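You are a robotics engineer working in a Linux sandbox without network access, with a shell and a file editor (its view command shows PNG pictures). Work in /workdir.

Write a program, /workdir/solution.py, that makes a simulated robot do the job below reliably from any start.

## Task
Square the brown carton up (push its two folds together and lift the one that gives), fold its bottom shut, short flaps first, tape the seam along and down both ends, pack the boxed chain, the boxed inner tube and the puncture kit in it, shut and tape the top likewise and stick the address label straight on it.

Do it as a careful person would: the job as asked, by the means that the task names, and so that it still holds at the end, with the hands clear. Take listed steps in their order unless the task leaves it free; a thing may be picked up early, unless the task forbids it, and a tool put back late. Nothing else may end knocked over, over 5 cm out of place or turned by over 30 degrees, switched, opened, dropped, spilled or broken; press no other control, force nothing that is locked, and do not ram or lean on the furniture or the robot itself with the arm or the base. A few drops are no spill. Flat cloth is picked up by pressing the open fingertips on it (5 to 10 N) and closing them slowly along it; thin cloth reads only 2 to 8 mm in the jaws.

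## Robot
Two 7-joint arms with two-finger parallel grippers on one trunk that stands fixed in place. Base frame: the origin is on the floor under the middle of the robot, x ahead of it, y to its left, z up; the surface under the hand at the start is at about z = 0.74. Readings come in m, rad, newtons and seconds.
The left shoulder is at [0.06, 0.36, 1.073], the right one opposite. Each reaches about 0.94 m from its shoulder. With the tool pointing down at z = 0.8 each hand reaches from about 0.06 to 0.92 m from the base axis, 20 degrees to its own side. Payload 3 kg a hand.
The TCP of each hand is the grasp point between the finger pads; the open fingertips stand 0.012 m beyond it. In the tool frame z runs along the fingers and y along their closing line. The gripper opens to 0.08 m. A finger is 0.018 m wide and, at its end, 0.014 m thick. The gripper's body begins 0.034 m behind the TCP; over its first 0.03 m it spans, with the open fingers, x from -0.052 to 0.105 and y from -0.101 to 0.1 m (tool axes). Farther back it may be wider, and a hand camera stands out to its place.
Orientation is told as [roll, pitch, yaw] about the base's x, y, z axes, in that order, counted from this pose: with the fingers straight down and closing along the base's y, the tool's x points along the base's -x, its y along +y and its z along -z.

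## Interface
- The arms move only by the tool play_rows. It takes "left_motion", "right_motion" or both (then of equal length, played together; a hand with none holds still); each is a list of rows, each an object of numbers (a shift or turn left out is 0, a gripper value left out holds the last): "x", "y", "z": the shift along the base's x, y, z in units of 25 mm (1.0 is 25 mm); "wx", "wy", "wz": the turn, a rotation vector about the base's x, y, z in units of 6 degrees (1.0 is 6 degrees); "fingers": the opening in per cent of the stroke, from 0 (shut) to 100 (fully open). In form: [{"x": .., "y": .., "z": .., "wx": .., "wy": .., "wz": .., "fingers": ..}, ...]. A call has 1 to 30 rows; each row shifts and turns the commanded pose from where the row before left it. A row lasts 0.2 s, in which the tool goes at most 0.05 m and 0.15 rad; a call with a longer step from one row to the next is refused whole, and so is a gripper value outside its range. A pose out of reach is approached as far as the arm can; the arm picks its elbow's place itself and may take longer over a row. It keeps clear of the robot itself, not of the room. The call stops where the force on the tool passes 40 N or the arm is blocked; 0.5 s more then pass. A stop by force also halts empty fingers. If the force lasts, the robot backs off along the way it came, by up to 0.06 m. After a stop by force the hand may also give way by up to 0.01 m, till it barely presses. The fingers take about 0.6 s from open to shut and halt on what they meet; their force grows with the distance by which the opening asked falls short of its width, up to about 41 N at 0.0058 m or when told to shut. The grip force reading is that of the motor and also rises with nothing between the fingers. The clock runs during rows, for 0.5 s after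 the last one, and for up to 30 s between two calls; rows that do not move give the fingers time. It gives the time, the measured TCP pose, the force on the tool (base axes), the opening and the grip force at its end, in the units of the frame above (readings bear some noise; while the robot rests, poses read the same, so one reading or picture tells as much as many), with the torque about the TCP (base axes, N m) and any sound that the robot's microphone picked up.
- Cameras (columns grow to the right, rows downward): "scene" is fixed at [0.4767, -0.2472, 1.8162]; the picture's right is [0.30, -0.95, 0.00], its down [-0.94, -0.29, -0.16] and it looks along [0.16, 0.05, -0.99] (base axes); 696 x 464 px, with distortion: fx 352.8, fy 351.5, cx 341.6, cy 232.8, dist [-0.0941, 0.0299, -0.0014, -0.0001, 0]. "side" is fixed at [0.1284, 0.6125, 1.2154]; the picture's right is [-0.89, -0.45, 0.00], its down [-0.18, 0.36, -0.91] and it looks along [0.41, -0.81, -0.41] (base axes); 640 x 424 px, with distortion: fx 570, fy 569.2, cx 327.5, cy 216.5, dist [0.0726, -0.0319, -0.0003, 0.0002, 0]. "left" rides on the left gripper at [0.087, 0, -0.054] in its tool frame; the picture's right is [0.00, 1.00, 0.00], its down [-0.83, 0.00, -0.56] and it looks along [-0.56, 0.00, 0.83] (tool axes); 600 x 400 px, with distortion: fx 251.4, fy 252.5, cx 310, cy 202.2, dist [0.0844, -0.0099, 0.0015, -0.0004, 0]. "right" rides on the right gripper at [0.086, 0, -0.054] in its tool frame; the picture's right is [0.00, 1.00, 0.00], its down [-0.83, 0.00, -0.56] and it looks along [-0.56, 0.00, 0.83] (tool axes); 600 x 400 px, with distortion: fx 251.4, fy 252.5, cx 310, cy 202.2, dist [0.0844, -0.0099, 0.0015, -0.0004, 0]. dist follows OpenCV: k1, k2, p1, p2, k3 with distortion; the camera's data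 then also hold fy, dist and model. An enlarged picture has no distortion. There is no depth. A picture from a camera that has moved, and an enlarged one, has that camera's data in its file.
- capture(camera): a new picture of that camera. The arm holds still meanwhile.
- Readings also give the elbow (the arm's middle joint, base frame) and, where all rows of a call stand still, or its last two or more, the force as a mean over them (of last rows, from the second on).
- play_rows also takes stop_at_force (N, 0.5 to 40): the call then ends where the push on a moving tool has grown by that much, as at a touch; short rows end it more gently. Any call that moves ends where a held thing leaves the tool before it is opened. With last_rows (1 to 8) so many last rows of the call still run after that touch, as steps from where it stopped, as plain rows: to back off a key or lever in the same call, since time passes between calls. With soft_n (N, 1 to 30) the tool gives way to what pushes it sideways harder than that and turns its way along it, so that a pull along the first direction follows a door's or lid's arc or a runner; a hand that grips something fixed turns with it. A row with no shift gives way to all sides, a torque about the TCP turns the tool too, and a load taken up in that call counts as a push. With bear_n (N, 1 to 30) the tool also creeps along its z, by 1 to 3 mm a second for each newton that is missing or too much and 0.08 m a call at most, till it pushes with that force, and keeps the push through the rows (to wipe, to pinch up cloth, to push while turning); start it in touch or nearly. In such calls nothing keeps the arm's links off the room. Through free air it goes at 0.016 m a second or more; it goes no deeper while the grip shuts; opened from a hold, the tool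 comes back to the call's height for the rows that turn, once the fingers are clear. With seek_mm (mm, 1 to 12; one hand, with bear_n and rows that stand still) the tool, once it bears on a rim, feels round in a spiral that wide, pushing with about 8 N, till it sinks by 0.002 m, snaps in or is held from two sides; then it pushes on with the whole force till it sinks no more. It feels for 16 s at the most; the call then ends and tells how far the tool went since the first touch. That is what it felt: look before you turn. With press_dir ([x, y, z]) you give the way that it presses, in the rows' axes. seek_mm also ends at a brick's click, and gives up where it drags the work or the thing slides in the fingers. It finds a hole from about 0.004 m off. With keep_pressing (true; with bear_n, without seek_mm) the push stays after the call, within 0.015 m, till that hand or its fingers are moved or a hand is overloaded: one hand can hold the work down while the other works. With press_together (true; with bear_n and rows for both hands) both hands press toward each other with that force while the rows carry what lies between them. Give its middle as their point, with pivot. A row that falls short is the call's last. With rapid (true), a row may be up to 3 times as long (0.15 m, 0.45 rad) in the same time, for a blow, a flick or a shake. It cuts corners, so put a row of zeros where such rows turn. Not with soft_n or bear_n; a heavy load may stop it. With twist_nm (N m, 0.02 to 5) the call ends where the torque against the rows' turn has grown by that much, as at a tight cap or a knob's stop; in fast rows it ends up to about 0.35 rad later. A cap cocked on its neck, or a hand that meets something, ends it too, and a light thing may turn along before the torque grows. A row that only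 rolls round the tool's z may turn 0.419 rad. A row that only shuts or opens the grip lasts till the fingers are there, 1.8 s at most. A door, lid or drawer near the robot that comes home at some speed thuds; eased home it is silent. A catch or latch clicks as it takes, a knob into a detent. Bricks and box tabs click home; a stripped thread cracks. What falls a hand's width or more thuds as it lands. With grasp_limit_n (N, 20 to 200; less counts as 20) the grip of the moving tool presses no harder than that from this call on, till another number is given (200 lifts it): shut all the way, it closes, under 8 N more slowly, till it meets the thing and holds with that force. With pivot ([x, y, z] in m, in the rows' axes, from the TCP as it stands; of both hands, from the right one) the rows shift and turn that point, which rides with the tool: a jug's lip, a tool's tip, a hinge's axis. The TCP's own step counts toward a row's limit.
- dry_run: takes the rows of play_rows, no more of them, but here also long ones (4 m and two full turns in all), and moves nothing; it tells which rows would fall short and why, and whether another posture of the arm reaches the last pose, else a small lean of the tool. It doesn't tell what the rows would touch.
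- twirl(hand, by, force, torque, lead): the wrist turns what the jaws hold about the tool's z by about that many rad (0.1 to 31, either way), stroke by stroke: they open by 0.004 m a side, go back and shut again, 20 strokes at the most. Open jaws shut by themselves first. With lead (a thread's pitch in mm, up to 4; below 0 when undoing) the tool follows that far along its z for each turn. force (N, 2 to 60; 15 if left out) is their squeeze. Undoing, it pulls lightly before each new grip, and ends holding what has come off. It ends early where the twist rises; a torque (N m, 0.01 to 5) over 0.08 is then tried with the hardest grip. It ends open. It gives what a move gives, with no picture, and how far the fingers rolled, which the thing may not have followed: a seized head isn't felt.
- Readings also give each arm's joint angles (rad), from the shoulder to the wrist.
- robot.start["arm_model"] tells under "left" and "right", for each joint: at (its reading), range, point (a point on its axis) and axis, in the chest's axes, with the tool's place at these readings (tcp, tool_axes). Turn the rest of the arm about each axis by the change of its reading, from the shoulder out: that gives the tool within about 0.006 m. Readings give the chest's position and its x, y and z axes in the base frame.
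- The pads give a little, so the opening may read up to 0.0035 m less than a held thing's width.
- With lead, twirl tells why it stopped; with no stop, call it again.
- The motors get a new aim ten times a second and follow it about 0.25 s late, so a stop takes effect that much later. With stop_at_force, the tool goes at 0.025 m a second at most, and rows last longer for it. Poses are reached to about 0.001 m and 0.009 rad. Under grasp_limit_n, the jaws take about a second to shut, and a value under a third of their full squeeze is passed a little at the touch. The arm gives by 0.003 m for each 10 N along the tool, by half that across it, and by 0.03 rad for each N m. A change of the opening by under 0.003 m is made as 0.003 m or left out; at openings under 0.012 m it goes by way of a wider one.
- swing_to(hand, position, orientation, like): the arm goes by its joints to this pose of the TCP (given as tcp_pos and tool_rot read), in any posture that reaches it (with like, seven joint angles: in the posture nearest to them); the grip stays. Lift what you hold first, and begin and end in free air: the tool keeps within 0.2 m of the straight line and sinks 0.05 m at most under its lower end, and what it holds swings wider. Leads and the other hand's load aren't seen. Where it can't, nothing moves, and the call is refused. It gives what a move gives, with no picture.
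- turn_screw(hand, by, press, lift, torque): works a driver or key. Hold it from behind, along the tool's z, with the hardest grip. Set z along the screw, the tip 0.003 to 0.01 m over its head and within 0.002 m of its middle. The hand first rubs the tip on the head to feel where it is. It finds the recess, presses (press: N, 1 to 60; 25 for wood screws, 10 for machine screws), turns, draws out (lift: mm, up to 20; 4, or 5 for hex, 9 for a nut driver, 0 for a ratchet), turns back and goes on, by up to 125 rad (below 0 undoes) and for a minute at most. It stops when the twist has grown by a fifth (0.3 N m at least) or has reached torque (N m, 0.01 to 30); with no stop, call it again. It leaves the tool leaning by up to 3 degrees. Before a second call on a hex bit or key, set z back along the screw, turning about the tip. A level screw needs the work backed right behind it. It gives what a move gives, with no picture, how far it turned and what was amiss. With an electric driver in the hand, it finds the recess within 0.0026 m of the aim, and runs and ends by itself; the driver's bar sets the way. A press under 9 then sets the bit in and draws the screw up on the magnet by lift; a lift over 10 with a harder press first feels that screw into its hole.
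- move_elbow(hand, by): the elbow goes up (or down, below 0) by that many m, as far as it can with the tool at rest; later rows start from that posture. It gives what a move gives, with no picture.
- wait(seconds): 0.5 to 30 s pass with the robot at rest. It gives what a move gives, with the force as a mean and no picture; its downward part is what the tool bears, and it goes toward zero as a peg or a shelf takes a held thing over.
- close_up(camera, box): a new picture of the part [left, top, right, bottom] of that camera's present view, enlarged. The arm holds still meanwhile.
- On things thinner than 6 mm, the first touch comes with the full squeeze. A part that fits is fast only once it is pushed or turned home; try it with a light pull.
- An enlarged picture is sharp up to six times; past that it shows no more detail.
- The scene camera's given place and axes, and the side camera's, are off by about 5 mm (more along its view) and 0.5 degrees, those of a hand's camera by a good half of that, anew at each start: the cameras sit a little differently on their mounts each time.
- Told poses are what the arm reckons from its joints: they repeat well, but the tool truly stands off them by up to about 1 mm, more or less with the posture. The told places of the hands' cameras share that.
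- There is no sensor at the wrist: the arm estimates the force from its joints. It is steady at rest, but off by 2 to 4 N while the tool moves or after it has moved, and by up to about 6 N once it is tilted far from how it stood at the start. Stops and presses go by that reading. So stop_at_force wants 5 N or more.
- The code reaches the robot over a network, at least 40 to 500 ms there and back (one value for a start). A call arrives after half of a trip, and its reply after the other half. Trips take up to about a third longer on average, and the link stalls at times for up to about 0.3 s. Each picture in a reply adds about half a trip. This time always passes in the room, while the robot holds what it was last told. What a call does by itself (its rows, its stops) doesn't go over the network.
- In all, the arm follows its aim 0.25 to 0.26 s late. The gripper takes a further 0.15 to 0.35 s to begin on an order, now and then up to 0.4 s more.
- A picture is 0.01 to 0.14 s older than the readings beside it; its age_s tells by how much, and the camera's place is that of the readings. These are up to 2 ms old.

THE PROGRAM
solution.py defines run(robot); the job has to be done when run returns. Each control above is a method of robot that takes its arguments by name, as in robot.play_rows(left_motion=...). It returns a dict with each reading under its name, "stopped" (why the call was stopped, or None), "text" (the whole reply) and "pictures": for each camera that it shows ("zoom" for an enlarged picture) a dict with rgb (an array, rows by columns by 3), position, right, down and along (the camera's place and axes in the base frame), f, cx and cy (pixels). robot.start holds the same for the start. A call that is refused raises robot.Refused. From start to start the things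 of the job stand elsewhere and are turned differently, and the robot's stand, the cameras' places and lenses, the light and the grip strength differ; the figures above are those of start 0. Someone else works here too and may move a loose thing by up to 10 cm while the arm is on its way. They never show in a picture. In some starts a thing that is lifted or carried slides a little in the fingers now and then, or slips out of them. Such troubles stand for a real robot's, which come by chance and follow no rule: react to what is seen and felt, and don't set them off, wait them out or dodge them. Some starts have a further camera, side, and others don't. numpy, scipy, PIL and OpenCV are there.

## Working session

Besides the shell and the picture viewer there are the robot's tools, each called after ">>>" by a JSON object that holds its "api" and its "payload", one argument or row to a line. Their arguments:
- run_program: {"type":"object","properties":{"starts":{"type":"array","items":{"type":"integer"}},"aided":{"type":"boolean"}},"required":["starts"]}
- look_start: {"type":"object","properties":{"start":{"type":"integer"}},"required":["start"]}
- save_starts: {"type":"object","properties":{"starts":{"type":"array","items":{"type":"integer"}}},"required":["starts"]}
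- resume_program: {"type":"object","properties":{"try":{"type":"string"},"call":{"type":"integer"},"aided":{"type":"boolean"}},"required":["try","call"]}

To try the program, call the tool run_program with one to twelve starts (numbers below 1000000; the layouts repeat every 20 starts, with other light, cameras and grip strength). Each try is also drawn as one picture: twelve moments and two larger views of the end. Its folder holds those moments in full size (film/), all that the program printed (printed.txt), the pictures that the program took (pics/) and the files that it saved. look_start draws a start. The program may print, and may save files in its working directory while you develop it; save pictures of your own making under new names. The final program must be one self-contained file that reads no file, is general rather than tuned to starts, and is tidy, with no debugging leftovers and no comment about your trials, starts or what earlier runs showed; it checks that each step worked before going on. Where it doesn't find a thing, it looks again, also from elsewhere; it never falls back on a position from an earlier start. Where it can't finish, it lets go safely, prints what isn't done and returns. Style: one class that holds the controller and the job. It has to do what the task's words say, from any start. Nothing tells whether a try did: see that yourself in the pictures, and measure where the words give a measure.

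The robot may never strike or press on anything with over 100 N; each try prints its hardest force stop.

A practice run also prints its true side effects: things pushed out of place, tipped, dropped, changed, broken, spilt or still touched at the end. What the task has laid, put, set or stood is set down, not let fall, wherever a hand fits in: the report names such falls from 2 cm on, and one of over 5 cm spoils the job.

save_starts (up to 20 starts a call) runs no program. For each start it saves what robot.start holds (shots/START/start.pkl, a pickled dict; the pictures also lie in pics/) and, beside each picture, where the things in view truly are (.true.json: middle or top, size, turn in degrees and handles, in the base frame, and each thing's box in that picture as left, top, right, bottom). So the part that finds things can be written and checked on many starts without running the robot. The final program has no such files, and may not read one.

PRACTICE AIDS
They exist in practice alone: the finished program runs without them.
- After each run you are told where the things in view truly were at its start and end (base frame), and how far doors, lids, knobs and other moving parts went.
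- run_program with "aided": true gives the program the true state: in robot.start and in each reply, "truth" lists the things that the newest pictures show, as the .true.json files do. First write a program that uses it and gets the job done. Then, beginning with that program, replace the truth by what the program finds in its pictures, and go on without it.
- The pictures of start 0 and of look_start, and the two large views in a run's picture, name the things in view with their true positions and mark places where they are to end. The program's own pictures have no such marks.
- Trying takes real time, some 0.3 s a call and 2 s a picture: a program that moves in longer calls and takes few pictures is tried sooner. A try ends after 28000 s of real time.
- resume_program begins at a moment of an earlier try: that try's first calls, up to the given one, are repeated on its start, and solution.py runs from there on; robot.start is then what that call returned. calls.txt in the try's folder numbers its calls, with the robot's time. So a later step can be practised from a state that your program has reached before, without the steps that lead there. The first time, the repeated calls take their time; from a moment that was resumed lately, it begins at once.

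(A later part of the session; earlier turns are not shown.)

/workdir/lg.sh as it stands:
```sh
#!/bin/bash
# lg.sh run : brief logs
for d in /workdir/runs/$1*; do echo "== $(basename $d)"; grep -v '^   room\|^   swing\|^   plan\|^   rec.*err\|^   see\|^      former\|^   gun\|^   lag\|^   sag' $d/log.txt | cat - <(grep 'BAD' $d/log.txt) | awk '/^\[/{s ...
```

>>> {"api": "run_program", "payload": {
  "starts": [0,1,2,6,7,9,10,12,13,14],
  "aided": true
}}

```text
start 0: the program ran to its end; ended at 583 s after 203 calls; force stops 0; side effects: none; picture: runs/061_start0/film.png
truly, at the start (base frame, m): brown carton middle [0.511, -0.184, 0.742], turned -100.0 degrees; boxed chain middle [0.505, 0.109, 0.757], turned -4.0 degrees; brown carton inside top [0.472, -0.177, 0.819], turned -100.0 degrees; boxed inner tube middle [0.51, 0.189, 0.766], turned -4.0 degrees; puncture kit middle [0.499, 0.03, 0.756], turned -4.0 degrees; address label middle [0.719, -0.411, 0.815], turned -76.0 degrees; brown carton back bottom flap middle [0.402, -0.316, 0.751], turned to 0.0 degrees (shut 90.0, open 0.0); brown carton right bottom flap middle [0.399, -0.352, 0.744], turned to -0.0 degrees (shut 90.0, open 0.0); brown carton back wall middle [0.484, -0.331, 0.751], turned to 178.0 degrees (shut 90.0, open 0.0); folded orange t-shirt middle [0.76, 0.207, 0.771], turned -89.0 degrees; brown carton back top flap middle [0.567, -0.346, 0.751], turned to 0.0 degrees (shut 90.0, open 0.0); folded orange t-shirt middle [0.768, 0.212, 0.75], turned -91.0 degrees; order tray middle [0.505, 0.109, 0.747], turned -94.0 degrees; brown carton front bottom flap middle [0.429, -0.169, 0.742], turned to 0.0 degrees (shut 90.0, open 0.0); brown carton left bottom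 flap middle [0.439, -0.135, 0.749], turned to 0.0 degrees (shut 90.0, open 0.0); brown carton left wall middle [0.517, -0.149, 0.749], turned to 2.0 degrees (shut 90.0, open 0.0)
truly, at the end (base frame, m): brown carton middle [0.569, -0.051, 0.787], turned 10.0 degrees; boxed chain middle [0.505, 0.109, 0.757], turned -4.0 degrees; brown carton inside top [0.582, -0.126, 0.748], turned 10.0 degrees; boxed inner tube middle [0.51, 0.189, 0.766], turned -4.0 degrees; puncture kit middle [0.499, 0.03, 0.756], turned -4.0 degrees; address label middle [0.719, -0.411, 0.815], turned -76.0 degrees; red tape gun middle [0.46, -0.564, 0.769], turned -88.0 degrees; order tray middle [0.505, 0.109, 0.747], turned -94.0 degrees
truly, parts that move: brown carton back bottom flap turns from 90 (shut) to 0 (open) degrees: 0 at the start, -1.9 to 90.2 on the way, 90 at the end; brown carton right bottom flap turns from 90 (shut) to 0 (open) degrees: -0 at the start, -0 to 150.7 on the way, 89.9 at the end; brown carton back wall turns from 90 (shut) to 0 (open) degrees: 178 at the start, 45 to 178 on the way, 92.6 at the end; brown carton back top flap turns from 90 (shut) to 0 (open) degrees: 0 at the start, -131.3 to 1.3 on the way, -78.8 at the end; brown carton front bottom flap turns from 90 (shut) to 0 (open) degrees: 0 at the start, 0 to 90.3 on the way, 90.2 at the end; brown carton left bottom flap turns from 90 (shut) to 0 (open) degrees: 0 at the start, 0 to 148.9 on the way, 89.9 at the end; brown carton left wall turns from 90 (shut) to 0 (open) degrees: 2 at the start, 2 to 135 on the way, 87.4 at the end; brown carton front top flap turns from 90 (shut) to 0 (open) degrees: 0 at the start, -131.7 to 1.5 on the way, -79 at the end
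Stopped, since a pose is out of reach. Not done: pack the puncture kit; pack the boxed inner tube; pack the boxed chain; fold the short top flaps; fold the long top flaps; tape the top; stick the label on.

start 1: the program ran to its end; ended at 1146 s after 438 calls; force stops 0; side effects: none; picture: runs/061_start1/film.png
truly, at the start (base frame, m): brown carton middle [0.696, -0.069, 0.742], turned -117.0 degrees; boxed chain middle [0.638, 0.223, 0.757], turned -4.0 degrees; brown carton inside top [0.661, -0.051, 0.818], turned -117.0 degrees; boxed inner tube middle [0.644, 0.302, 0.766], turned -4.0 degrees; puncture kit middle [0.632, 0.143, 0.756], turned -4.0 degrees; address label middle [0.829, -0.339, 0.815], turned -96.0 degrees; order tray middle [0.638, 0.223, 0.747], turned -94.0 degrees; brown carton back bottom flap middle [0.552, -0.164, 0.751], turned to 0.0 degrees (shut 90.0, open 0.0); brown carton right bottom flap middle [0.54, -0.197, 0.744], turned to -0.0 degrees (shut 90.0, open 0.0); brown carton back wall middle [0.627, -0.202, 0.751], turned to 178.0 degrees (shut 90.0, open 0.0); brown carton right wall middle [0.61, -0.234, 0.744], turned to 2.0 degrees (shut 90.0, open 0.0); brown carton left bottom flap middle [0.641, -0.001, 0.748], turned to 0.0 degrees (shut 90.0, open 0.0); brown carton back top flap middle [0.701, -0.241, 0.751], turned to 0.0 degrees (shut 90.0, open 0.0); brown carton right top flap middle [0.681, -0.27, 0.744], turned to -0.0 degrees (shut 90.0, open 0.0); brown carton front bottom flap middle [0.621, -0.031, 0.742], turned to 0.0 degrees (shut 90.0, open 0.0); brown carton left wall middle [0.712, -0.038, 0.748], turned to 2.0 degrees (shut 90.0, open 0.0)
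truly, at the end (base frame, m): brown carton middle [0.615, -0.063, 0.787], turned -5.0 degrees; boxed chain middle [0.616, -0.138, 0.801], turned -94.0 degrees; brown carton inside top [0.609, -0.14, 0.748], turned -5.0 degrees; boxed inner tube middle [0.615, -0.138, 0.766], turned -94.0 degrees; puncture kit middle [0.543, -0.134, 0.759], turned -95.0 degrees; address label middle [0.829, -0.339, 0.815], turned -96.0 degrees; red tape gun middle [0.621, -0.498, 0.769], turned -106.0 degrees
truly, parts that move: brown carton back bottom flap turns from 90 (shut) to 0 (open) degrees: 0 at the start, -2 to 90.2 on the way, 90 at the end; brown carton right bottom flap turns from 90 (shut) to 0 (open) degrees: -0 at the start, -0 to 149.3 on the way, 89.7 at the end; brown carton back wall turns from 90 (shut) to 0 (open) degrees: 178 at the start, 45.1 to 178 on the way, 91.6 at the end; brown carton right wall turns from 90 (shut) to 0 (open) degrees: 2 at the start, 2 to 134.9 on the way, 88.4 at the end; brown carton left bottom flap turns from 90 (shut) to 0 (open) degrees: 0 at the start, 0 to 149.9 on the way, 89.7 at the end; brown carton back top flap turns from 90 (shut) to 0 (open) degrees: 0 at the start, -132.7 to 90.3 on the way, 90.1 at the end; brown carton right top flap turns from 90 (shut) to 0 (open) degrees: -0 at the start, -0.1 to 134.1 on the way, 89.9 at the end; brown carton front bottom flap turns from 90 (shut) to 0 (open) degrees: 0 at the start, 0 to 90.3 on the way, 90 at the end
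Stopped, since the tape does not cover the seam and both ends. Not done: tape the top; stick the label on.

start 2: the program ran to its end; ended at 1181 s after 446 calls; force stops 0; side effects: none; picture: runs/061_start2/film.png
truly, at the start (base frame, m): brown carton middle [0.521, -0.076, 0.742], turned -94.0 degrees; boxed chain middle [0.548, 0.21, 0.757], turned 1.0 degrees; brown carton inside top [0.482, -0.073, 0.818], turned -94.0 degrees; boxed inner tube middle [0.546, 0.29, 0.766], turned 1.0 degrees; puncture kit middle [0.55, 0.13, 0.756], turned 1.0 degrees; address label middle [0.744, -0.35, 0.815], turned -66.0 degrees; order tray middle [0.548, 0.21, 0.747], turned -89.0 degrees; brown carton back wall middle [0.511, -0.225, 0.751], turned to 178.0 degrees (shut 90.0, open 0.0); brown carton back bottom flap middle [0.427, -0.219, 0.751], turned to 0.0 degrees (shut 90.0, open 0.0); brown carton right wall middle [0.508, -0.26, 0.744], turned to 2.0 degrees (shut 90.0, open 0.0); brown carton right bottom flap middle [0.428, -0.254, 0.744], turned to -0.0 degrees (shut 90.0, open 0.0); folded orange t-shirt middle [0.81, 0.307, 0.771], turned -89.0 degrees; brown carton back top flap middle [0.594, -0.231, 0.751], turned to 0.0 degrees (shut 90.0, open 0.0); brown carton right top flap middle [0.588, -0.266, 0.744], turned to -0.0 degrees (shut 90.0, open 0.0); folded orange t-shirt middle [0.818, 0.312, 0.75], turned -91.0 degrees; brown carton front bottom flap middle [0.438, -0.07, 0.742], turned to 0.0 degrees (shut 90.0, open 0.0)
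truly, at the end (base frame, m): brown carton middle [0.615, -0.093, 0.787], turned -6.0 degrees; boxed chain middle [0.609, -0.169, 0.801], turned -97.0 degrees; brown carton inside top [0.607, -0.17, 0.748], turned -6.0 degrees; boxed inner tube middle [0.609, -0.172, 0.766], turned -97.0 degrees; puncture kit middle [0.54, -0.163, 0.759], turned 84.0 degrees; address label middle [0.605, -0.206, 0.835], turned -96.0 degrees; red tape gun middle [0.542, -0.535, 0.769], turned -71.0 degrees; order tray middle [0.548, 0.21, 0.747], turned -89.0 degrees
truly, parts that move: brown carton back wall turns from 90 (shut) to 0 (open) degrees: 178 at the start, 45 to 178 on the way, 91.7 at the end; brown carton back bottom flap turns from 90 (shut) to 0 (open) degrees: 0 at the start, -1.9 to 90.3 on the way, 90 at the end; brown carton right wall turns from 90 (shut) to 0 (open) degrees: 2 at the start, 2 to 135 on the way, 88.3 at the end; brown carton right bottom flap turns from 90 (shut) to 0 (open) degrees: -0 at the start, -0 to 150 on the way, 89.7 at the end; brown carton back top flap turns from 90 (shut) to 0 (open) degrees: 0 at the start, -131.1 to 90.3 on the way, 90.2 at the end; brown carton right top flap turns from 90 (shut) to 0 (open) degrees: -0 at the start, -0.1 to 131.3 on the way, 89.9 at the end; brown carton front bottom flap turns from 90 (shut) to 0 (open) degrees: 0 at the start, 0 to 90.3 on the way, 90 at the end; brown carton left top flap turns from 90 (shut) to 0 (open) degrees: 0 at the start, -0.3 to 130 on the way, 89.9 at the end
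The carton is packed, taped and labelled.

start 6: the program ran to its end; ended at 950 s after 351 calls; force stops 0; side effects: none; picture: runs/061_start6/film.png
truly, at the start (base frame, m): brown carton middle [0.645, -0.108, 0.742], turned -98.0 degrees; boxed chain middle [0.648, 0.16, 0.757], turned -4.0 degrees; brown carton inside top [0.606, -0.103, 0.818], turned -98.0 degrees; boxed inner tube middle [0.653, 0.24, 0.766], turned -4.0 degrees; puncture kit middle [0.642, 0.081, 0.756], turned -4.0 degrees; address label middle [0.838, -0.339, 0.815], turned -96.0 degrees; order tray middle [0.648, 0.16, 0.747], turned -94.0 degrees; brown carton back bottom flap middle [0.541, -0.245, 0.751], turned to 0.0 degrees (shut 90.0, open 0.0); brown carton right bottom flap middle [0.54, -0.28, 0.744], turned to -0.0 degrees (shut 90.0, open 0.0); brown carton back wall middle [0.624, -0.257, 0.751], turned to 178.0 degrees (shut 90.0, open 0.0); brown carton right wall middle [0.619, -0.292, 0.744], turned to 2.0 degrees (shut 90.0, open 0.0); brown carton front bottom flap middle [0.562, -0.096, 0.742], turned to 0.0 degrees (shut 90.0, open 0.0); brown carton left bottom flap middle [0.571, -0.062, 0.748], turned to 0.0 degrees (shut 90.0, open 0.0); brown carton back top flap middle [0.707, -0.268, 0.751], turned to 0.0 degrees (shut 90.0, open 0.0); brown carton right top flap middle [0.698, -0.302, 0.744], turned to -0.0 degrees (shut 90.0, open 0.0); brown carton left wall middle [0.65, -0.073, 0.748], turned to 2.0 degrees (shut 90.0, open 0.0)
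truly, at the end (base frame, m): brown carton middle [0.648, -0.062, 0.787], turned -21.0 degrees; boxed chain middle [0.627, -0.136, 0.801], turned -111.0 degrees; brown carton inside top [0.621, -0.134, 0.748], turned -21.0 degrees; boxed inner tube middle [0.624, -0.137, 0.766], turned -111.0 degrees; puncture kit middle [0.557, -0.109, 0.759], turned -112.0 degrees; address label middle [0.611, -0.168, 0.835], turned -110.0 degrees; red tape gun middle [0.647, -0.54, 0.769], turned -87.0 degrees
truly, parts that move: brown carton back bottom flap turns from 90 (shut) to 0 (open) degrees: 0 at the start, -1.9 to 90.4 on the way, 90 at the end; brown carton right bottom flap turns from 90 (shut) to 0 (open) degrees: -0 at the start, -0 to 150.8 on the way, 89.7 at the end; brown carton back wall turns from 90 (shut) to 0 (open) degrees: 178 at the start, 45 to 178 on the way, 91.6 at the end; brown carton right wall turns from 90 (shut) to 0 (open) degrees: 2 at the start, 2 to 135 on the way, 88.4 at the end; brown carton front bottom flap turns from 90 (shut) to 0 (open) degrees: 0 at the start, 0 to 90.3 on the way, 90 at the end; brown carton left bottom flap turns from 90 (shut) to 0 (open) degrees: 0 at the start, 0 to 148.5 on the way, 89.7 at the end; brown carton back top flap turns from 90 (shut) to 0 (open) degrees: 0 at the start, -131.1 to 90.3 on the way, 90.2 at the end; brown carton right top flap turns from 90 (shut) to 0 (open) degrees: -0 at the start, -1.5 to 134.4 on the way, 90 at the end
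The carton is packed, taped and labelled.

start 7: the program ran to its end; ended at 699 s after 287 calls; force stops 0; side effects: none; picture: runs/061_start7/film.png
truly, at the start (base frame, m): brown carton middle [0.705, -0.182, 0.742], turned -96.0 degrees; boxed chain middle [0.637, 0.103, 0.757], turned 2.0 degrees; brown carton inside top [0.665, -0.178, 0.818], turned -96.0 degrees; boxed inner tube middle [0.634, 0.183, 0.766], turned 2.0 degrees; puncture kit middle [0.639, 0.023, 0.756], turned 2.0 degrees; address label middle [0.856, -0.407, 0.815], turned -91.0 degrees; order tray middle [0.637, 0.103, 0.747], turned -88.0 degrees; brown carton back bottom flap middle [0.606, -0.322, 0.751], turned to 0.0 degrees (shut 90.0, open 0.0); brown carton right bottom flap middle [0.606, -0.358, 0.744], turned to -0.0 degrees (shut 90.0, open 0.0); brown carton front bottom flap middle [0.621, -0.173, 0.742], turned to 0.0 degrees (shut 90.0, open 0.0); brown carton left bottom flap middle [0.629, -0.139, 0.748], turned to 0.0 degrees (shut 90.0, open 0.0); brown carton back wall middle [0.689, -0.331, 0.751], turned to 178.0 degrees (shut 90.0, open 0.0); brown carton left wall middle [0.708, -0.147, 0.748], turned to 2.0 degrees (shut 90.0, open 0.0); brown carton back top flap middle [0.773, -0.34, 0.751], turned to 0.0 degrees (shut 90.0, open 0.0); brown carton front top flap middle [0.788, -0.191, 0.742], turned to 0.0 degrees (shut 90.0, open 0.0); brown carton left top flap middle [0.788, -0.155, 0.748], turned to 0.0 degrees (shut 90.0, open 0.0)
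truly, at the end (base frame, m): brown carton middle [0.622, -0.18, 0.787], turned -10.0 degrees; boxed chain middle [0.612, -0.258, 0.802], turned -100.0 degrees; brown carton inside top [0.609, -0.255, 0.748], turned -10.0 degrees; boxed inner tube middle [0.612, -0.258, 0.766], turned -100.0 degrees; puncture kit middle [0.543, -0.246, 0.759], turned 81.0 degrees; address label middle [0.856, -0.407, 0.815], turned -91.0 degrees; brown carton back top flap middle [0.593, -0.369, 0.84], turned to -79.6 degrees (shut 90.0, open 0.0); red tape gun middle [0.631, -0.599, 0.769], turned -79.0 degrees; brown carton left top flap middle [0.501, -0.236, 0.867], turned to 0.2 degrees (shut 90.0, open 0.0)
truly, parts that move: brown carton back bottom flap turns from 90 (shut) to 0 (open) degrees: 0 at the start, -1.9 to 90.3 on the way, 89.9 at the end; brown carton right bottom flap turns from 90 (shut) to 0 (open) degrees: -0 at the start, -0 to 149.1 on the way, 89.8 at the end; brown carton front bottom flap turns from 90 (shut) to 0 (open) degrees: 0 at the start, 0 to 90.3 on the way, 90.1 at the end; brown carton left bottom flap turns from 90 (shut) to 0 (open) degrees: 0 at the start, 0 to 149.2 on the way, 89.8 at the end; brown carton back wall turns from 90 (shut) to 0 (open) degrees: 178 at the start, 45 to 178 on the way, 91.9 at the end; brown carton left wall turns from 90 (shut) to 0 (open) degrees: 2 at the start, 2 to 135 on the way, 88.1 at the end; brown carton back top flap turns from 90 (shut) to 0 (open) degrees: 0 at the start, -132.8 to 2.3 on the way, -79.6 at the end; brown carton front top flap turns from 90 (shut) to 0 (open) degrees: 0 at the start, -130.8 to 0.7 on the way, -78.4 at the end
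Stopped, since a pose is out of reach. Not done: fold the short top flaps; fold the long top flaps; tape the top; stick the label on.

start 9: the program ran to its end; ended at 830 s after 359 calls; force stops 0; side effects: none; picture: runs/061_start9/film.png
truly, at the start (base frame, m): brown carton middle [0.471, -0.064, 0.742], turned -90.0 degrees; boxed chain middle [0.463, 0.204, 0.757], turned 2.0 degrees; brown carton inside top [0.431, -0.064, 0.818], turned -90.0 degrees; boxed inner tube middle [0.461, 0.284, 0.766], turned 2.0 degrees; puncture kit middle [0.466, 0.124, 0.756], turned 2.0 degrees; address label middle [0.669, -0.331, 0.815], turned -116.0 degrees; folded orange t-shirt middle [0.71, 0.307, 0.771], turned -89.0 degrees; label feeder middle [0.693, -0.343, 0.777], turned -116.0 degrees; folded orange t-shirt middle [0.718, 0.312, 0.75], turned -91.0 degrees; brown carton back top flap middle [0.554, -0.214, 0.751], turned to 0.0 degrees (shut 90.0, open 0.0); brown carton right top flap middle [0.55, -0.249, 0.744], turned to -0.0 degrees (shut 90.0, open 0.0); order tray middle [0.463, 0.204, 0.747], turned -88.0 degrees; brown carton back wall middle [0.47, -0.214, 0.751], turned to 178.0 degrees (shut 90.0, open 0.0); brown carton right wall middle [0.47, -0.249, 0.744], turned to 2.0 degrees (shut 90.0, open 0.0); brown carton back bottom flap middle [0.386, -0.213, 0.751], turned to 0.0 degrees (shut 90.0, open 0.0); brown carton right bottom flap middle [0.39, -0.248, 0.744], turned to -0.0 degrees (shut 90.0, open 0.0)
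truly, at the end (base frame, m): brown carton middle [0.634, -0.049, 0.787], turned -26.0 degrees; boxed chain middle [0.463, 0.204, 0.757], turned 2.0 degrees; brown carton inside top [0.599, -0.118, 0.748], turned -26.0 degrees; boxed inner tube middle [0.613, -0.097, 0.801], turned -116.0 degrees; puncture kit middle [0.54, -0.087, 0.759], turned 63.0 degrees; address label middle [0.669, -0.331, 0.815], turned -116.0 degrees; red tape gun middle [0.403, -0.515, 0.769], turned -98.0 degrees; order tray middle [0.463, 0.204, 0.747], turned -88.0 degrees
truly, parts that move: brown carton back top flap turns from 90 (shut) to 0 (open) degrees: 0 at the start, -131.5 to 1.7 on the way, -78.3 at the end; brown carton right top flap turns from 90 (shut) to 0 (open) degrees: -0 at the start, -0.4 to 1.4 on the way, -0.3 at the end; brown carton back wall turns from 90 (shut) to 0 (open) degrees: 178 at the start, 45 to 178 on the way, 92.6 at the end; brown carton right wall turns from 90 (shut) to 0 (open) degrees: 2 at the start, 2 to 135 on the way, 87.4 at the end; brown carton back bottom flap turns from 90 (shut) to 0 (open) degrees: 0 at the start, -1.9 to 90.4 on the way, 89.9 at the end; brown carton right bottom flap turns from 90 (shut) to 0 (open) degrees: -0 at the start, -0 to 150.6 on the way, 89.8 at the end; brown carton left top flap turns from 90 (shut) to 0 (open) degrees: 0 at the start, -0.2 to 0 on the way, -0.2 at the end; brown carton front top flap turns from 90 (shut) to 0 (open) degrees: 0 at the start, -130.9 to 1.1 on the way, -78.3 at the end
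Stopped, since the boxed inner tube is not to be seen. Not done: pack the boxed inner tube; pack the boxed chain; fold the short top flaps; fold the long top flaps; tape the top; stick the label on.

start 10: the program ran to its end; ended at 861 s after 342 calls; force stops 0; side effects: none; picture: runs/061_start10/film.png
truly, at the start (base frame, m): brown carton middle [0.633, -0.061, 0.742], turned -70.0 degrees; boxed chain middle [0.592, 0.245, 0.757], turned 1.0 degrees; brown carton inside top [0.596, -0.074, 0.819], turned -70.0 degrees; boxed inner tube middle [0.591, 0.325, 0.766], turned 1.0 degrees; puncture kit middle [0.594, 0.165, 0.756], turned 1.0 degrees; address label middle [0.797, -0.349, 0.815], turned -97.0 degrees; order tray middle [0.592, 0.245, 0.747], turned -89.0 degrees; brown carton back bottom flap middle [0.605, -0.23, 0.751], turned to 0.3 degrees (shut 90.0, open 0.0); brown carton right bottom flap middle [0.621, -0.262, 0.744], turned to -0.0 degrees (shut 90.0, open 0.0); brown carton back wall middle [0.684, -0.202, 0.751], turned to 178.0 degrees (shut 90.0, open 0.0); brown carton front bottom flap middle [0.554, -0.089, 0.742], turned to 0.0 degrees (shut 90.0, open 0.0); brown carton right wall middle [0.696, -0.235, 0.744], turned to 2.0 degrees (shut 90.0, open 0.0); brown carton left bottom flap middle [0.546, -0.055, 0.749], turned to 0.0 degrees (shut 90.0, open 0.0); red tape gun middle [0.602, -0.485, 0.769], turned -102.0 degrees; brown carton left wall middle [0.621, -0.028, 0.749], turned to 2.0 degrees (shut 90.0, open 0.0); brown carton back top flap middle [0.763, -0.173, 0.751], turned to 0.0 degrees (shut 90.0, open 0.0)
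truly, at the end (base frame, m): brown carton middle [0.655, -0.058, 0.787], turned -21.0 degrees; boxed chain middle [0.631, -0.131, 0.801], turned -113.0 degrees; brown carton inside top [0.627, -0.129, 0.748], turned -21.0 degrees; boxed inner tube middle [0.63, -0.13, 0.766], turned -112.0 degrees; puncture kit middle [0.565, -0.105, 0.759], turned -112.0 degrees; address label middle [0.617, -0.164, 0.835], turned -111.0 degrees; red tape gun middle [0.601, -0.492, 0.769], turned -102.0 degrees; order tray middle [0.592, 0.245, 0.747], turned -89.0 degrees
truly, parts that move: brown carton back bottom flap turns from 90 (shut) to 0 (open) degrees: 0.3 at the start, -1.9 to 90.1 on the way, 90 at the end; brown carton right bottom flap turns from 90 (shut) to 0 (open) degrees: -0 at the start, -0 to 148.5 on the way, 89.7 at the end; brown carton back wall turns from 90 (shut) to 0 (open) degrees: 178 at the start, 45 to 178 on the way, 91.7 at the end; brown carton front bottom flap turns from 90 (shut) to 0 (open) degrees: 0 at the start, 0 to 90 on the way, 90 at the end; brown carton right wall turns from 90 (shut) to 0 (open) degrees: 2 at the start, 2 to 135 on the way, 88.3 at the end; brown carton left bottom flap turns from 90 (shut) to 0 (open) degrees: 0 at the start, 0 to 148.4 on the way, 89.7 at the end; brown carton left wall turns from 90 (shut) to 0 (open) degrees: 2 at the start, 2 to 135 on the way, 88.3 at the end; brown carton back top flap turns from 90 (shut) to 0 (open) degrees: 0 at the start, -129.8 to 90.3 on the way, 90.2 at the end
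The carton is packed, taped and labelled.

start 12: the program ran to its end; ended at 870 s after 362 calls; force stops 0; side effects: none; picture: runs/061_start12/film.png
truly, at the start (base frame, m): brown carton middle [0.471, -0.118, 0.742], turned -86.0 degrees; boxed chain middle [0.448, 0.166, 0.757], turned -8.0 degrees; brown carton inside top [0.431, -0.121, 0.818], turned -86.0 degrees; boxed inner tube middle [0.459, 0.245, 0.766], turned -8.0 degrees; puncture kit middle [0.437, 0.087, 0.756], turned -8.0 degrees; address label middle [0.669, -0.346, 0.815], turned -93.0 degrees; brown carton back wall middle [0.48, -0.268, 0.751], turned to 178.0 degrees (shut 90.0, open 0.0); brown carton right wall middle [0.482, -0.303, 0.744], turned to 2.0 degrees (shut 90.0, open 0.0); brown carton back bottom flap middle [0.396, -0.273, 0.751], turned to 0.0 degrees (shut 90.0, open 0.0); brown carton right bottom flap middle [0.402, -0.308, 0.744], turned to -0.0 degrees (shut 90.0, open 0.0); brown carton back top flap middle [0.564, -0.262, 0.751], turned to 0.0 degrees (shut 90.0, open 0.0); brown carton right top flap middle [0.562, -0.298, 0.744], turned to -0.0 degrees (shut 90.0, open 0.0); folded orange t-shirt middle [0.71, 0.257, 0.771], turned -89.0 degrees; folded orange t-shirt middle [0.718, 0.262, 0.75], turned -91.0 degrees; order tray middle [0.448, 0.166, 0.747], turned -98.0 degrees; brown carton front bottom flap middle [0.387, -0.123, 0.742], turned to 0.0 degrees (shut 90.0, open 0.0)
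truly, at the end (base frame, m): brown carton middle [0.636, -0.071, 0.787], turned -27.0 degrees; boxed chain middle [0.605, -0.14, 0.801], turned -118.0 degrees; brown carton inside top [0.601, -0.139, 0.748], turned -27.0 degrees; boxed inner tube middle [0.605, -0.141, 0.766], turned -118.0 degrees; puncture kit middle [0.54, -0.111, 0.759], turned 62.0 degrees; address label middle [0.582, -0.17, 0.835], turned -118.0 degrees; red tape gun middle [0.418, -0.565, 0.769], turned -97.0 degrees; order tray middle [0.448, 0.166, 0.747], turned -98.0 degrees
truly, parts that move: brown carton back wall turns from 90 (shut) to 0 (open) degrees: 178 at the start, 45 to 178 on the way, 91.3 at the end; brown carton right wall turns from 90 (shut) to 0 (open) degrees: 2 at the start, 2 to 135 on the way, 88.7 at the end; brown carton back bottom flap turns from 90 (shut) to 0 (open) degrees: 0 at the start, -1.9 to 90.3 on the way, 90 at the end; brown carton right bottom flap turns from 90 (shut) to 0 (open) degrees: -0 at the start, -0 to 150.1 on the way, 89.7 at the end; brown carton back top flap turns from 90 (shut) to 0 (open) degrees: 0 at the start, -131.1 to 90.3 on the way, 90.2 at the end; brown carton right top flap turns from 90 (shut) to 0 (open) degrees: -0 at the start, -1 to 133.1 on the way, 90 at the end; brown carton front bottom flap turns from 90 (shut) to 0 (open) degrees: 0 at the start, 0 to 90.3 on the way, 90 at the end; brown carton left top flap turns from 90 (shut) to 0 (open) degrees: 0 at the start, 0 to 130.5 on the way, 90 at the end
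The carton is packed, taped and labelled.

start 13: the program ran to its end; ended at 895 s after 345 calls; force stops 0; side effects: none; picture: runs/061_start13/film.png
truly, at the start (base frame, m): brown carton middle [0.564, -0.147, 0.742], turned -89.0 degrees; boxed chain middle [0.539, 0.122, 0.757], turned -9.0 degrees; brown carton inside top [0.524, -0.148, 0.818], turned -89.0 degrees; boxed inner tube middle [0.552, 0.201, 0.766], turned -9.0 degrees; puncture kit middle [0.527, 0.043, 0.756], turned -9.0 degrees; address label middle [0.774, -0.43, 0.815], turned -81.0 degrees; order tray middle [0.539, 0.122, 0.747], turned -99.0 degrees; brown carton back wall middle [0.567, -0.297, 0.751], turned to 178.0 degrees (shut 90.0, open 0.0); brown carton right wall middle [0.567, -0.332, 0.744], turned to 2.0 degrees (shut 90.0, open 0.0); brown carton right bottom flap middle [0.487, -0.333, 0.744], turned to -0.0 degrees (shut 90.0, open 0.0); brown carton back bottom flap middle [0.483, -0.298, 0.751], turned to 0.0 degrees (shut 90.0, open 0.0); brown carton right top flap middle [0.647, -0.33, 0.744], turned to -0.0 degrees (shut 90.0, open 0.0); brown carton back top flap middle [0.65, -0.295, 0.751], turned to 0.0 degrees (shut 90.0, open 0.0); label feeder middle [0.799, -0.426, 0.777], turned -81.0 degrees; folded orange t-shirt middle [0.81, 0.207, 0.771], turned -89.0 degrees; red tape gun middle [0.538, -0.601, 0.769], turned -76.0 degrees
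truly, at the end (base frame, m): brown carton middle [0.639, -0.191, 0.787], turned -11.0 degrees; boxed chain middle [0.627, -0.268, 0.801], turned 80.0 degrees; brown carton inside top [0.625, -0.267, 0.748], turned -11.0 degrees; boxed inner tube middle [0.629, -0.268, 0.766], turned -103.0 degrees; puncture kit middle [0.557, -0.258, 0.759], turned 80.0 degrees; address label middle [0.615, -0.303, 0.835], turned -100.0 degrees; red tape gun middle [0.54, -0.609, 0.769], turned -76.0 degrees
truly, parts that move: brown carton back wall turns from 90 (shut) to 0 (open) degrees: 178 at the start, 45 to 178 on the way, 91.3 at the end; brown carton right wall turns from 90 (shut) to 0 (open) degrees: 2 at the start, 2 to 135 on the way, 88.7 at the end; brown carton right bottom flap turns from 90 (shut) to 0 (open) degrees: -0 at the start, -0 to 153.4 on the way, 89.7 at the end; brown carton back bottom flap turns from 90 (shut) to 0 (open) degrees: 0 at the start, -1.9 to 90.4 on the way, 90 at the end; brown carton right top flap turns from 90 (shut) to 0 (open) degrees: -0 at the start, -0.4 to 132.8 on the way, 89.8 at the end; brown carton back top flap turns from 90 (shut) to 0 (open) degrees: 0 at the start, -131.2 to 90.3 on the way, 90.1 at the end; brown carton left wall turns from 90 (shut) to 0 (open) degrees: 2 at the start, 2 to 135 on the way, 88.7 at the end; brown carton left bottom flap turns from 90 (shut) to 0 (open) degrees: 0 at the start, 0 to 149.2 on the way, 89.7 at the end
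The carton is packed, taped and labelled.

start 14: the program ran to its end; ended at 916 s after 349 calls; force stops 3, the hardest at 40 N; side effects: none; picture: runs/061_start14/film.png
truly, at the start (base frame, m): brown carton middle [0.569, -0.099, 0.742], turned -86.0 degrees; boxed chain middle [0.553, 0.209, 0.757], turned 4.0 degrees; brown carton inside top [0.53, -0.102, 0.819], turned -86.0 degrees; boxed inner tube middle [0.547, 0.289, 0.766], turned 4.0 degrees; puncture kit middle [0.56, 0.129, 0.756], turned 4.0 degrees; address label middle [0.744, -0.305, 0.815], turned -98.0 degrees; brown carton back wall middle [0.579, -0.249, 0.751], turned to 178.0 degrees (shut 90.0, open 0.0); brown carton back top flap middle [0.663, -0.244, 0.751], turned to 0.0 degrees (shut 90.0, open 0.0); brown carton right wall middle [0.581, -0.284, 0.744], turned to 2.0 degrees (shut 90.0, open 0.0); brown carton right top flap middle [0.661, -0.279, 0.744], turned to 0.0 degrees (shut 90.0, open 0.0); brown carton back bottom flap middle [0.495, -0.254, 0.751], turned to 0.0 degrees (shut 90.0, open 0.0); order tray middle [0.553, 0.209, 0.747], turned -86.0 degrees; brown carton right bottom flap middle [0.501, -0.289, 0.744], turned to -0.0 degrees (shut 90.0, open 0.0); label feeder middle [0.769, -0.309, 0.777], turned -98.0 degrees; brown carton front top flap middle [0.653, -0.094, 0.742], turned to 0.0 degrees (shut 90.0, open 0.0); brown carton left wall middle [0.567, -0.064, 0.749], turned to 2.0 degrees (shut 90.0, open 0.0)
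truly, at the end (base frame, m): brown carton middle [0.6, -0.089, 0.787], turned -1.0 degrees; boxed chain middle [0.601, -0.164, 0.801], turned -92.0 degrees; brown carton inside top [0.598, -0.165, 0.748], turned -1.0 degrees; boxed inner tube middle [0.601, -0.163, 0.766], turned -92.0 degrees; puncture kit middle [0.529, -0.166, 0.759], turned 86.0 degrees; address label middle [0.744, -0.305, 0.815], turned -98.0 degrees; red tape gun middle [0.543, -0.517, 0.769], turned -99.0 degrees; order tray middle [0.553, 0.209, 0.747], turned -86.0 degrees
truly, parts that move: brown carton back wall turns from 90 (shut) to 0 (open) degrees: 178 at the start, 45 to 178 on the way, 91.3 at the end; brown carton back top flap turns from 90 (shut) to 0 (open) degrees: 0 at the start, -130.8 to 90.3 on the way, 90.2 at the end; brown carton right wall turns from 90 (shut) to 0 (open) degrees: 2 at the start, 2 to 135 on the way, 88.7 at the end; brown carton right top flap turns from 90 (shut) to 0 (open) degrees: 0 at the start, 0 to 129.8 on the way, 90 at the end; brown carton back bottom flap turns from 90 (shut) to 0 (open) degrees: 0 at the start, -1.9 to 90.3 on the way, 90 at the end; brown carton right bottom flap turns from 90 (shut) to 0 (open) degrees: -0 at the start, -0 to 150.1 on the way, 89.7 at the end; brown carton front top flap turns from 90 (shut) to 0 (open) degrees: 0 at the start, -131.8 to 90.3 on the way, 90.3 at the end; brown carton left wall turns from 90 (shut) to 0 (open) degrees: 2 at the start, 2 to 135 on the way, 88.7 at the end
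Stopped, since stopped in row 5 (right hand): the force on the tool passed its limit at 40 N (the readings are from after the stop); the commanded pose is now the measured one. Not done: stick the label on.
```

```bash
cd /workdir; ./lg.sh 061 180 | grep -v "packed True\|tape True"
```

```text
== 061_start0
[9] text 166 travel: left row 6: the arm would meet the other arm; short by 0.006 m and 0.017 rad)
[9] text 167 travel: left row 1: the arm would meet the other arm; short by 0.005 m and 0.017 rad)
[9] text 168 travel: left row 1: the arm would meet the other arm; short by 0.006 m and 0.017 rad)
[9] text 169 travel: left row 1: the arm would meet the other arm; short by 0.006 m and 0.017 rad)
[9] text 170 travel: left row 1: the arm would meet the other arm; short by 0.015 m and 0.017 rad)
[9] FAIL a pose is out of reach ['f:1719', 'pack:1466', 'put_in:1473', 'make_room:1704', 'make_room:1172', 'carry:1153', 'pinch_and_carry:1119', 'travel:635', 'move:574']
[9] packed False (array([-58., 168., 16.]), 166, 0)
[9] text 182 travel: left row 6: the arm would meet the other arm; short by 0.017 m and 0.035 rad)
[9] text 183 travel: left row 1: the arm would meet the other arm; short by 0.016 m and 0.035 rad)
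[9] text 184 travel: left row 1: the arm would meet the other arm; short by 0.015 m and 0.035 rad)
[9] FAIL a pose is out of reach ['f:1719', 'pack:1466', 'put_in:1473', 'make_room:1704', 'make_room:1172', 'carry:1153', 'pinch_and_carry:1119', 'travel:635', 'move:574']
[9] packed False (array([-58., 168., 16.]), 166, 0)
[9] text 198 travel: left row 6: the arm would meet the other arm; short by 0.023 m and 0.052 rad)
[9] text 199 travel: left row 1: the arm would meet the other arm; short by 0.023 m and 0.035 rad)
[9] text 200 travel: left row 1: the arm would meet the other arm; short by 0.023 m and 0.035 rad)
[9] FAIL a pose is out of reach ['f:1719', 'pack:1466', 'put_in:1473', 'make_room:1704', 'make_room:1172', 'carry:1153', 'pinch_and_carry:1119', 'travel:635', 'move:574']
[9] END call 203 t583 real 843
[9] see[86] inverted r0.018 (0.564,-0.133,10.3) [92 92 36 42 -1] q0.31 dguess [3 0 0] | err [3.8 1.2 0.3] true [91. 90. 53. 52. -3.] BAD 3s
== 061_start1
[5] text 142 travel: right row 5: the arm is stretched; short by 0.019 m and 0.017 rad)
[5] text 143 travel: right row 1: the arm is stretched; short by 0.018 m and 0.017 rad)
[5] text 144 travel: right row 1: the arm is stretched; short by 0.018 m and 0.035 rad)
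[5] text 145 travel: right row 1: the arm is stretched; short by 0.017 m and 0.017 rad)
[5] text 146 travel: right row 1: the arm is stretched; short by 0.016 m and 0.017 rad)
[5] text 147 travel: right row 1: the arm is stretched; short by 0.015 m and 0.017 rad)
[9] ~moved puncture kit [0.632, 0.142, 0.796] y-4.0 -> [0.627, 0.146, 0.756] y0.0 t0 call 200
[9] stop call 200 travel: stopped in row 5 (right hand): the held thing left the tool; the commanded pose is now the measured one
[9] FAIL stopped in row 5 (right hand): the held thing left the tool; the commanded pose is now the ['f:1719', 'pack:1466', 'put_in:1481', 'travel:631', 'move:572']
[9] packed False (array([-11., 279., 16.]), 5, 0)
[11] SLIDE 263 boxed chain [-3.7 -1.1 10.5 51.8] -> [-3.8 -0. 14.4 51.8] yaw -94.0 tilt 0
[14] FAIL the tape does not cover the seam and both ends ['f:1719', 'tape:1400']
[14] FAIL the tape does not cover the seam and both ends ['f:1719', 'tape:1400']
[14] FAIL the tape does not cover the seam and both ends ['f:1719', 'tape:1400']
[14] END call 438 t1146 real 1299
[14] see[342] upright r0.018 (0.610,-0.137,-4.5) [86 86 49 49 0] q0.33 dguess [0 0 0] | err [0.2 1.8 0.5] true [90. 90. 90. 90. -2.] BAD 5s
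[14] see[392] upright r0.018 (0.611,-0.138,-3.9) [88 88 48 48 0] q0.33 dguess [ 0 -1 0] | err [0. 1.1 0.1] true [90. 90. 90. 90. -2.] BAD 4s
== 061_start10
[15] label (array([ 2., -38.]), np.float64(-1.1)) [0.617, -0.164, 0.835] -111.0 0
[15] label (array([ -2., -37.]), np.float64(0.0)) [0.617, -0.164, 0.835] -111.0 0
[15] END call 342 t861 real 1065
== 061_start12
[5] text 143 travel: right row 5: the arm is stretched; short by 0.008 m and 0.017 rad)
[5] text 144 travel: right row 1: the arm is stretched; short by 0.008 m and 0.017 rad)
[5] text 145 travel: right row 1: the arm is stretched; short by 0.007 m and 0.0 rad)
[5] text 146 travel: right row 1: the arm is stretched; short by 0.007 m and 0.0 rad)
[5] text 147 travel: right row 1: the arm is stretched; short by 0.007 m and 0.0 rad)
[5] text 148 travel: right row 1: the arm is stretched; short by 0.006 m and 0.017 rad)
[13] ~moved boxed chain [0.614, -0.129, 0.801] y-116.0 -> [0.608, -0.143, 0.801] y-116.0 t0 call 277
[13] ~moved boxed inner tube [0.614, -0.129, 0.766] y-117.0 -> [0.608, -0.143, 0.766] y-116.0 t0 call 277
[13] ~moved puncture kit [0.55, -0.099, 0.759] y64.0 -> [0.544, -0.113, 0.759] y64.0 t0 call 277
[15] label (array([ -4., -37.]), np.float64(0.0)) [0.582, -0.17, 0.835] -118.0 0
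[15] label (array([ -4., -37.]), np.float64(-0.6)) [0.582, -0.17, 0.835] -118.0 0
[15] END call 362 t870 real 1100
== 061_start13
[6] FAIL the carton did not turn ['f:1719', 'turn_onto_end:1429', 'tumble:1195']
[13] ~moved boxed chain [0.631, -0.257, 0.801] y80.0 -> [0.632, -0.272, 0.801] y82.0 t0 call 263
[13] ~moved boxed inner tube [0.633, -0.256, 0.766] y-102.0 -> [0.634, -0.271, 0.766] y-101.0 t0 call 263
[13] ~moved puncture kit [0.562, -0.244, 0.759] y80.0 -> [0.562, -0.261, 0.759] y82.0 t0 call 263
[15] label (array([ -0., -37.]), np.float64(1.1)) [0.615, -0.303, 0.835] -100.0 0
[15] label (array([ -5., -38.]), np.float64(-1.7)) [0.615, -0.303, 0.835] -100.0 0
[15] END call 345 t895 real 1161
[15] see[85] inverted r0.018 (0.624,-0.138,1.0) [92 92 70 53 -3] q0.32 dguess [ 1 -3 0] | err [ 0.9 -2. 0. ] true [93. 90. 52. 52. -2.] BAD 9s
[15] see[143] on end r0.018 (0.621,-0.137,4.6) [90 90 90 90 0] q0.15 dguess [-3 0 2] | err [-13.4 1.9 4.6] true [nan nan nan nan -3.] BAD 2s
[15] see[143] on end r0.13 (0.621,-0.137,4.6) [90 90 90 90 0] q0.15 dguess [-3 0 2] | err [-13.3 1.9 4.6] true [nan nan nan nan -3.] BAD 2s
[15] see[273] upright r0.018 (0.631,-0.269,-9.5) [88 88 48 39 0] q0.31 dguess [ 0 -14 1] | err [ 0.3 -2. 0.5] true [87. 87. 37. 35. -1.] BAD 7s
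[15] see[273] upright r0.13 (0.631,-0.269,-9.5) [88 88 48 39 0] q0.31 dguess [ 0 -14 1] | err [ 0.3 -2. 0.5] true [87. 87. 37. 35. -1.] BAD 7s
== 061_start14
[13] ~moved boxed chain [0.6, -0.152, 0.801] y-91.0 -> [0.6, -0.168, 0.801] y-90.0 t0 call 257
[13] ~moved boxed inner tube [0.6, -0.151, 0.766] y-91.0 -> [0.6, -0.167, 0.766] y-91.0 t0 call 257
[13] ~moved puncture kit [0.529, -0.152, 0.759] y87.0 -> [0.529, -0.168, 0.759] y87.0 t0 call 257
[15] stop call 318 travel: stopped in row 5 (right hand): the force on the tool passed its limit at 40 N (the readings are from after the stop); the commande
[15] FAIL stopped in row 5 (right hand): the force on the tool passed its limit at 40 N (the reading ['f:1719', 'stick_label:1529', 'lay_label:1501', 'make_room:1704', 'make_room:1
[15] label None [0.744, -0.305, 0.815] -98.0 0
[15] stop call 333 travel: stopped in row 5 (right hand): the force on the tool passed its limit at 40 N (the readings are from after the stop); the commande
[15] FAIL stopped in row 5 (right hand): the force on the tool passed its limit at 40 N (the reading ['f:1719', 'stick_label:1529', 'lay_label:1501', 'make_room:1704', 'make_room:1
[15] label None [0.744, -0.305, 0.815] -98.0 0
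[15] stop call 346 travel: stopped in row 5 (right hand): the force on the tool passed its limit at 40 N (the readings are from after the stop); the commande
[15] FAIL stopped in row 5 (right hand): the force on the tool passed its limit at 40 N (the reading ['f:1719', 'stick_label:1529', 'lay_label:1501', 'make_room:1704', 'make_room:1
[15] END call 349 t915 real 1169
== 061_start2
[10] ~moved boxed inner tube [0.546, 0.29, 0.766] y1.0 -> [0.52, 0.304, 0.766] y1.0 t0 call 195
[10] stop call 196 gently: stopped in row 3 (right hand): the force on the tool changed by as much as was asked; the commanded pose now lies on the row's lin
[10] FAIL a hand met something in its way ['f:1719', 'pack:1466', 'put_in:1480', 'take:1285', 'gently:584']
[10] packed False (array([-142., 458., 26.]), 8, 0)
[14] tape False seam 0.01 [0.83 0.79 0.72 0.69 0.69 0.71]
[14] FAIL the tape does not cover the seam and both ends ['f:1719', 'tape:1400']
[14] tape False seam 0.00 [0.88 0.79 0.75 0.7 0.65 0.68]
[14] FAIL the tape does not cover the seam and both ends ['f:1719', 'tape:1400']
[15] label (array([ 0., -37.]), np.float64(0.0)) [0.605, -0.206, 0.835] -96.0 0
[15] label (array([ 0., -37.]), np.float64(-0.6)) [0.605, -0.206, 0.835] -96.0 0
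[15] END call 446 t1180 real 1394
== 061_start6
[10] ~moved puncture kit [0.562, -0.24, 0.767] y-98.0 -> [0.564, -0.108, 0.767] y-111.0 t0 call 214
[15] label (array([ 3., -36.]), np.float64(0.0)) [0.611, -0.168, 0.835] -110.0 0
[15] label (array([ 3., -36.]), np.float64(0.0)) [0.611, -0.168, 0.835] -110.0 0
[15] END call 351 t949 real 1104
[15] see[94] inverted r0.018 (0.631,-0.117,-1.2) [92 92 53 36 0] q0.36 dguess [-1 2 0] | err [-1.3 -0.4 -0.2] true [91. 90. 52. 52. -1.] BAD 6s
== 061_start7
[9] text 198 travel: left row 1: the arm would meet the other arm; short by 0.015 m and 0.0 rad)
[9] text 199 travel: left row 1: the arm would meet the other arm; short by 0.027 m and 0.0 rad)
[12] text 262 travel: left row 7: the arm would meet the other arm; short by 0.009 m and 0.035 rad)
[12] text 263 travel: left row 1: the arm would meet the other arm; short by 0.009 m and 0.035 rad)
[12] text 264 travel: left row 1: the arm would meet the other arm; short by 0.009 m and 0.035 rad)
[12] FAIL a pose is out of reach ['f:1719', 'fold_short_flaps:1243', 'travel:635', 'move:574']
[12] text 272 travel: left row 7: the arm would meet the other arm; short by 0.017 m and 0.052 rad)
[12] text 273 travel: left row 1: the arm would meet the other arm; short by 0.017 m and 0.07 rad)
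[12] text 274 travel: left row 1: the arm would meet the other arm; short by 0.018 m and 0.07 rad)
[12] FAIL a pose is out of reach ['f:1719', 'fold_short_flaps:1243', 'travel:635', 'move:574']
[12] text 282 travel: left row 7: the arm would meet the other arm; short by 0.012 m and 0.035 rad)
[12] text 283 travel: left row 1: the arm would meet the other arm; short by 0.011 m and 0.035 rad)
[12] text 284 travel: left row 1: the arm would meet the other arm; short by 0.011 m and 0.035 rad)
[12] FAIL a pose is out of reach ['f:1719', 'fold_short_flaps:1243', 'travel:635', 'move:574']
[12] END call 287 t698 real 875
== 061_start9
[5] FAIL the tape does not cover the seam and both ends ['f:1719', 'tape:1400']
[5] ~moved red tape gun [0.404, -0.516, 1.032] y-98.0 -> [0.377, -0.507, 0.769] y-88.0 t0 call 177
[5] stop call 177 travel: stopped in row 8 (right hand): the held thing left the tool; the commanded pose is now the measured one
[5] FAIL stopped in row 8 (right hand): the held thing left the tool; the commanded pose is now the ['f:1719', 'tape:1397', 'put_down:1305', 'travel:635', 'move:572']
[10] ~moved boxed inner tube [0.461, 0.284, 0.766] y2.0 -> [0.43, 0.282, 0.766] y2.0 t0 call 303
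[10] SLIDE 309 boxed inner tube [24.9 -0.2 27.2 44.2] -> [34.4 -0.4 6.8 44.3] yaw -117.0 tilt 42
[10] stop call 310 put_in: stopped in row 5 (left hand): the force on the tool changed by as much as was asked; the commanded pose now lies on the row's line
[10] SLIDE 310 boxed inner tube [34.4 -0.4 6.8 44.3] -> [34.7 -0.1 -0.1 44.2] yaw -117.0 tilt 54
[10] packed False (array([-0., 24., 61.]), 91, 54)
[10] FAIL the boxed inner tube is not in the carton ['f:1719', 'pack:1468']
[10] packed False (array([ 0., 24., 61.]), 91, 54)
[10] rec[330] boxed inner tube None q0.19
[10] rec[333] boxed inner tube None q0.25
[10] rec[336] boxed inner tube None q0.22
[10] FAIL the boxed inner tube is not to be seen ['f:1719', 'pack:1466', 'put_in:1476', 'locate:1071']
[10] packed False (array([-0., 25., 61.]), 90, 54)
[10] rec[350] boxed inner tube None q0.19
[10] rec[353] boxed inner tube None q0.23
[10] rec[356] boxed inner tube None q0.22
[10] FAIL the boxed inner tube is not to be seen ['f:1719', 'pack:1466', 'put_in:1476', 'locate:1071']
[10] END call 359 t830 real 1014
[10] see[147] inverted r0.018 (0.575,-0.053,-14.0) [90 94 72 50 -1] q0.26 dguess [1 0 0] | err [ 0.9 0.4 -1. ] true [91. 90. 90. 90. -2.] BAD 5s
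```

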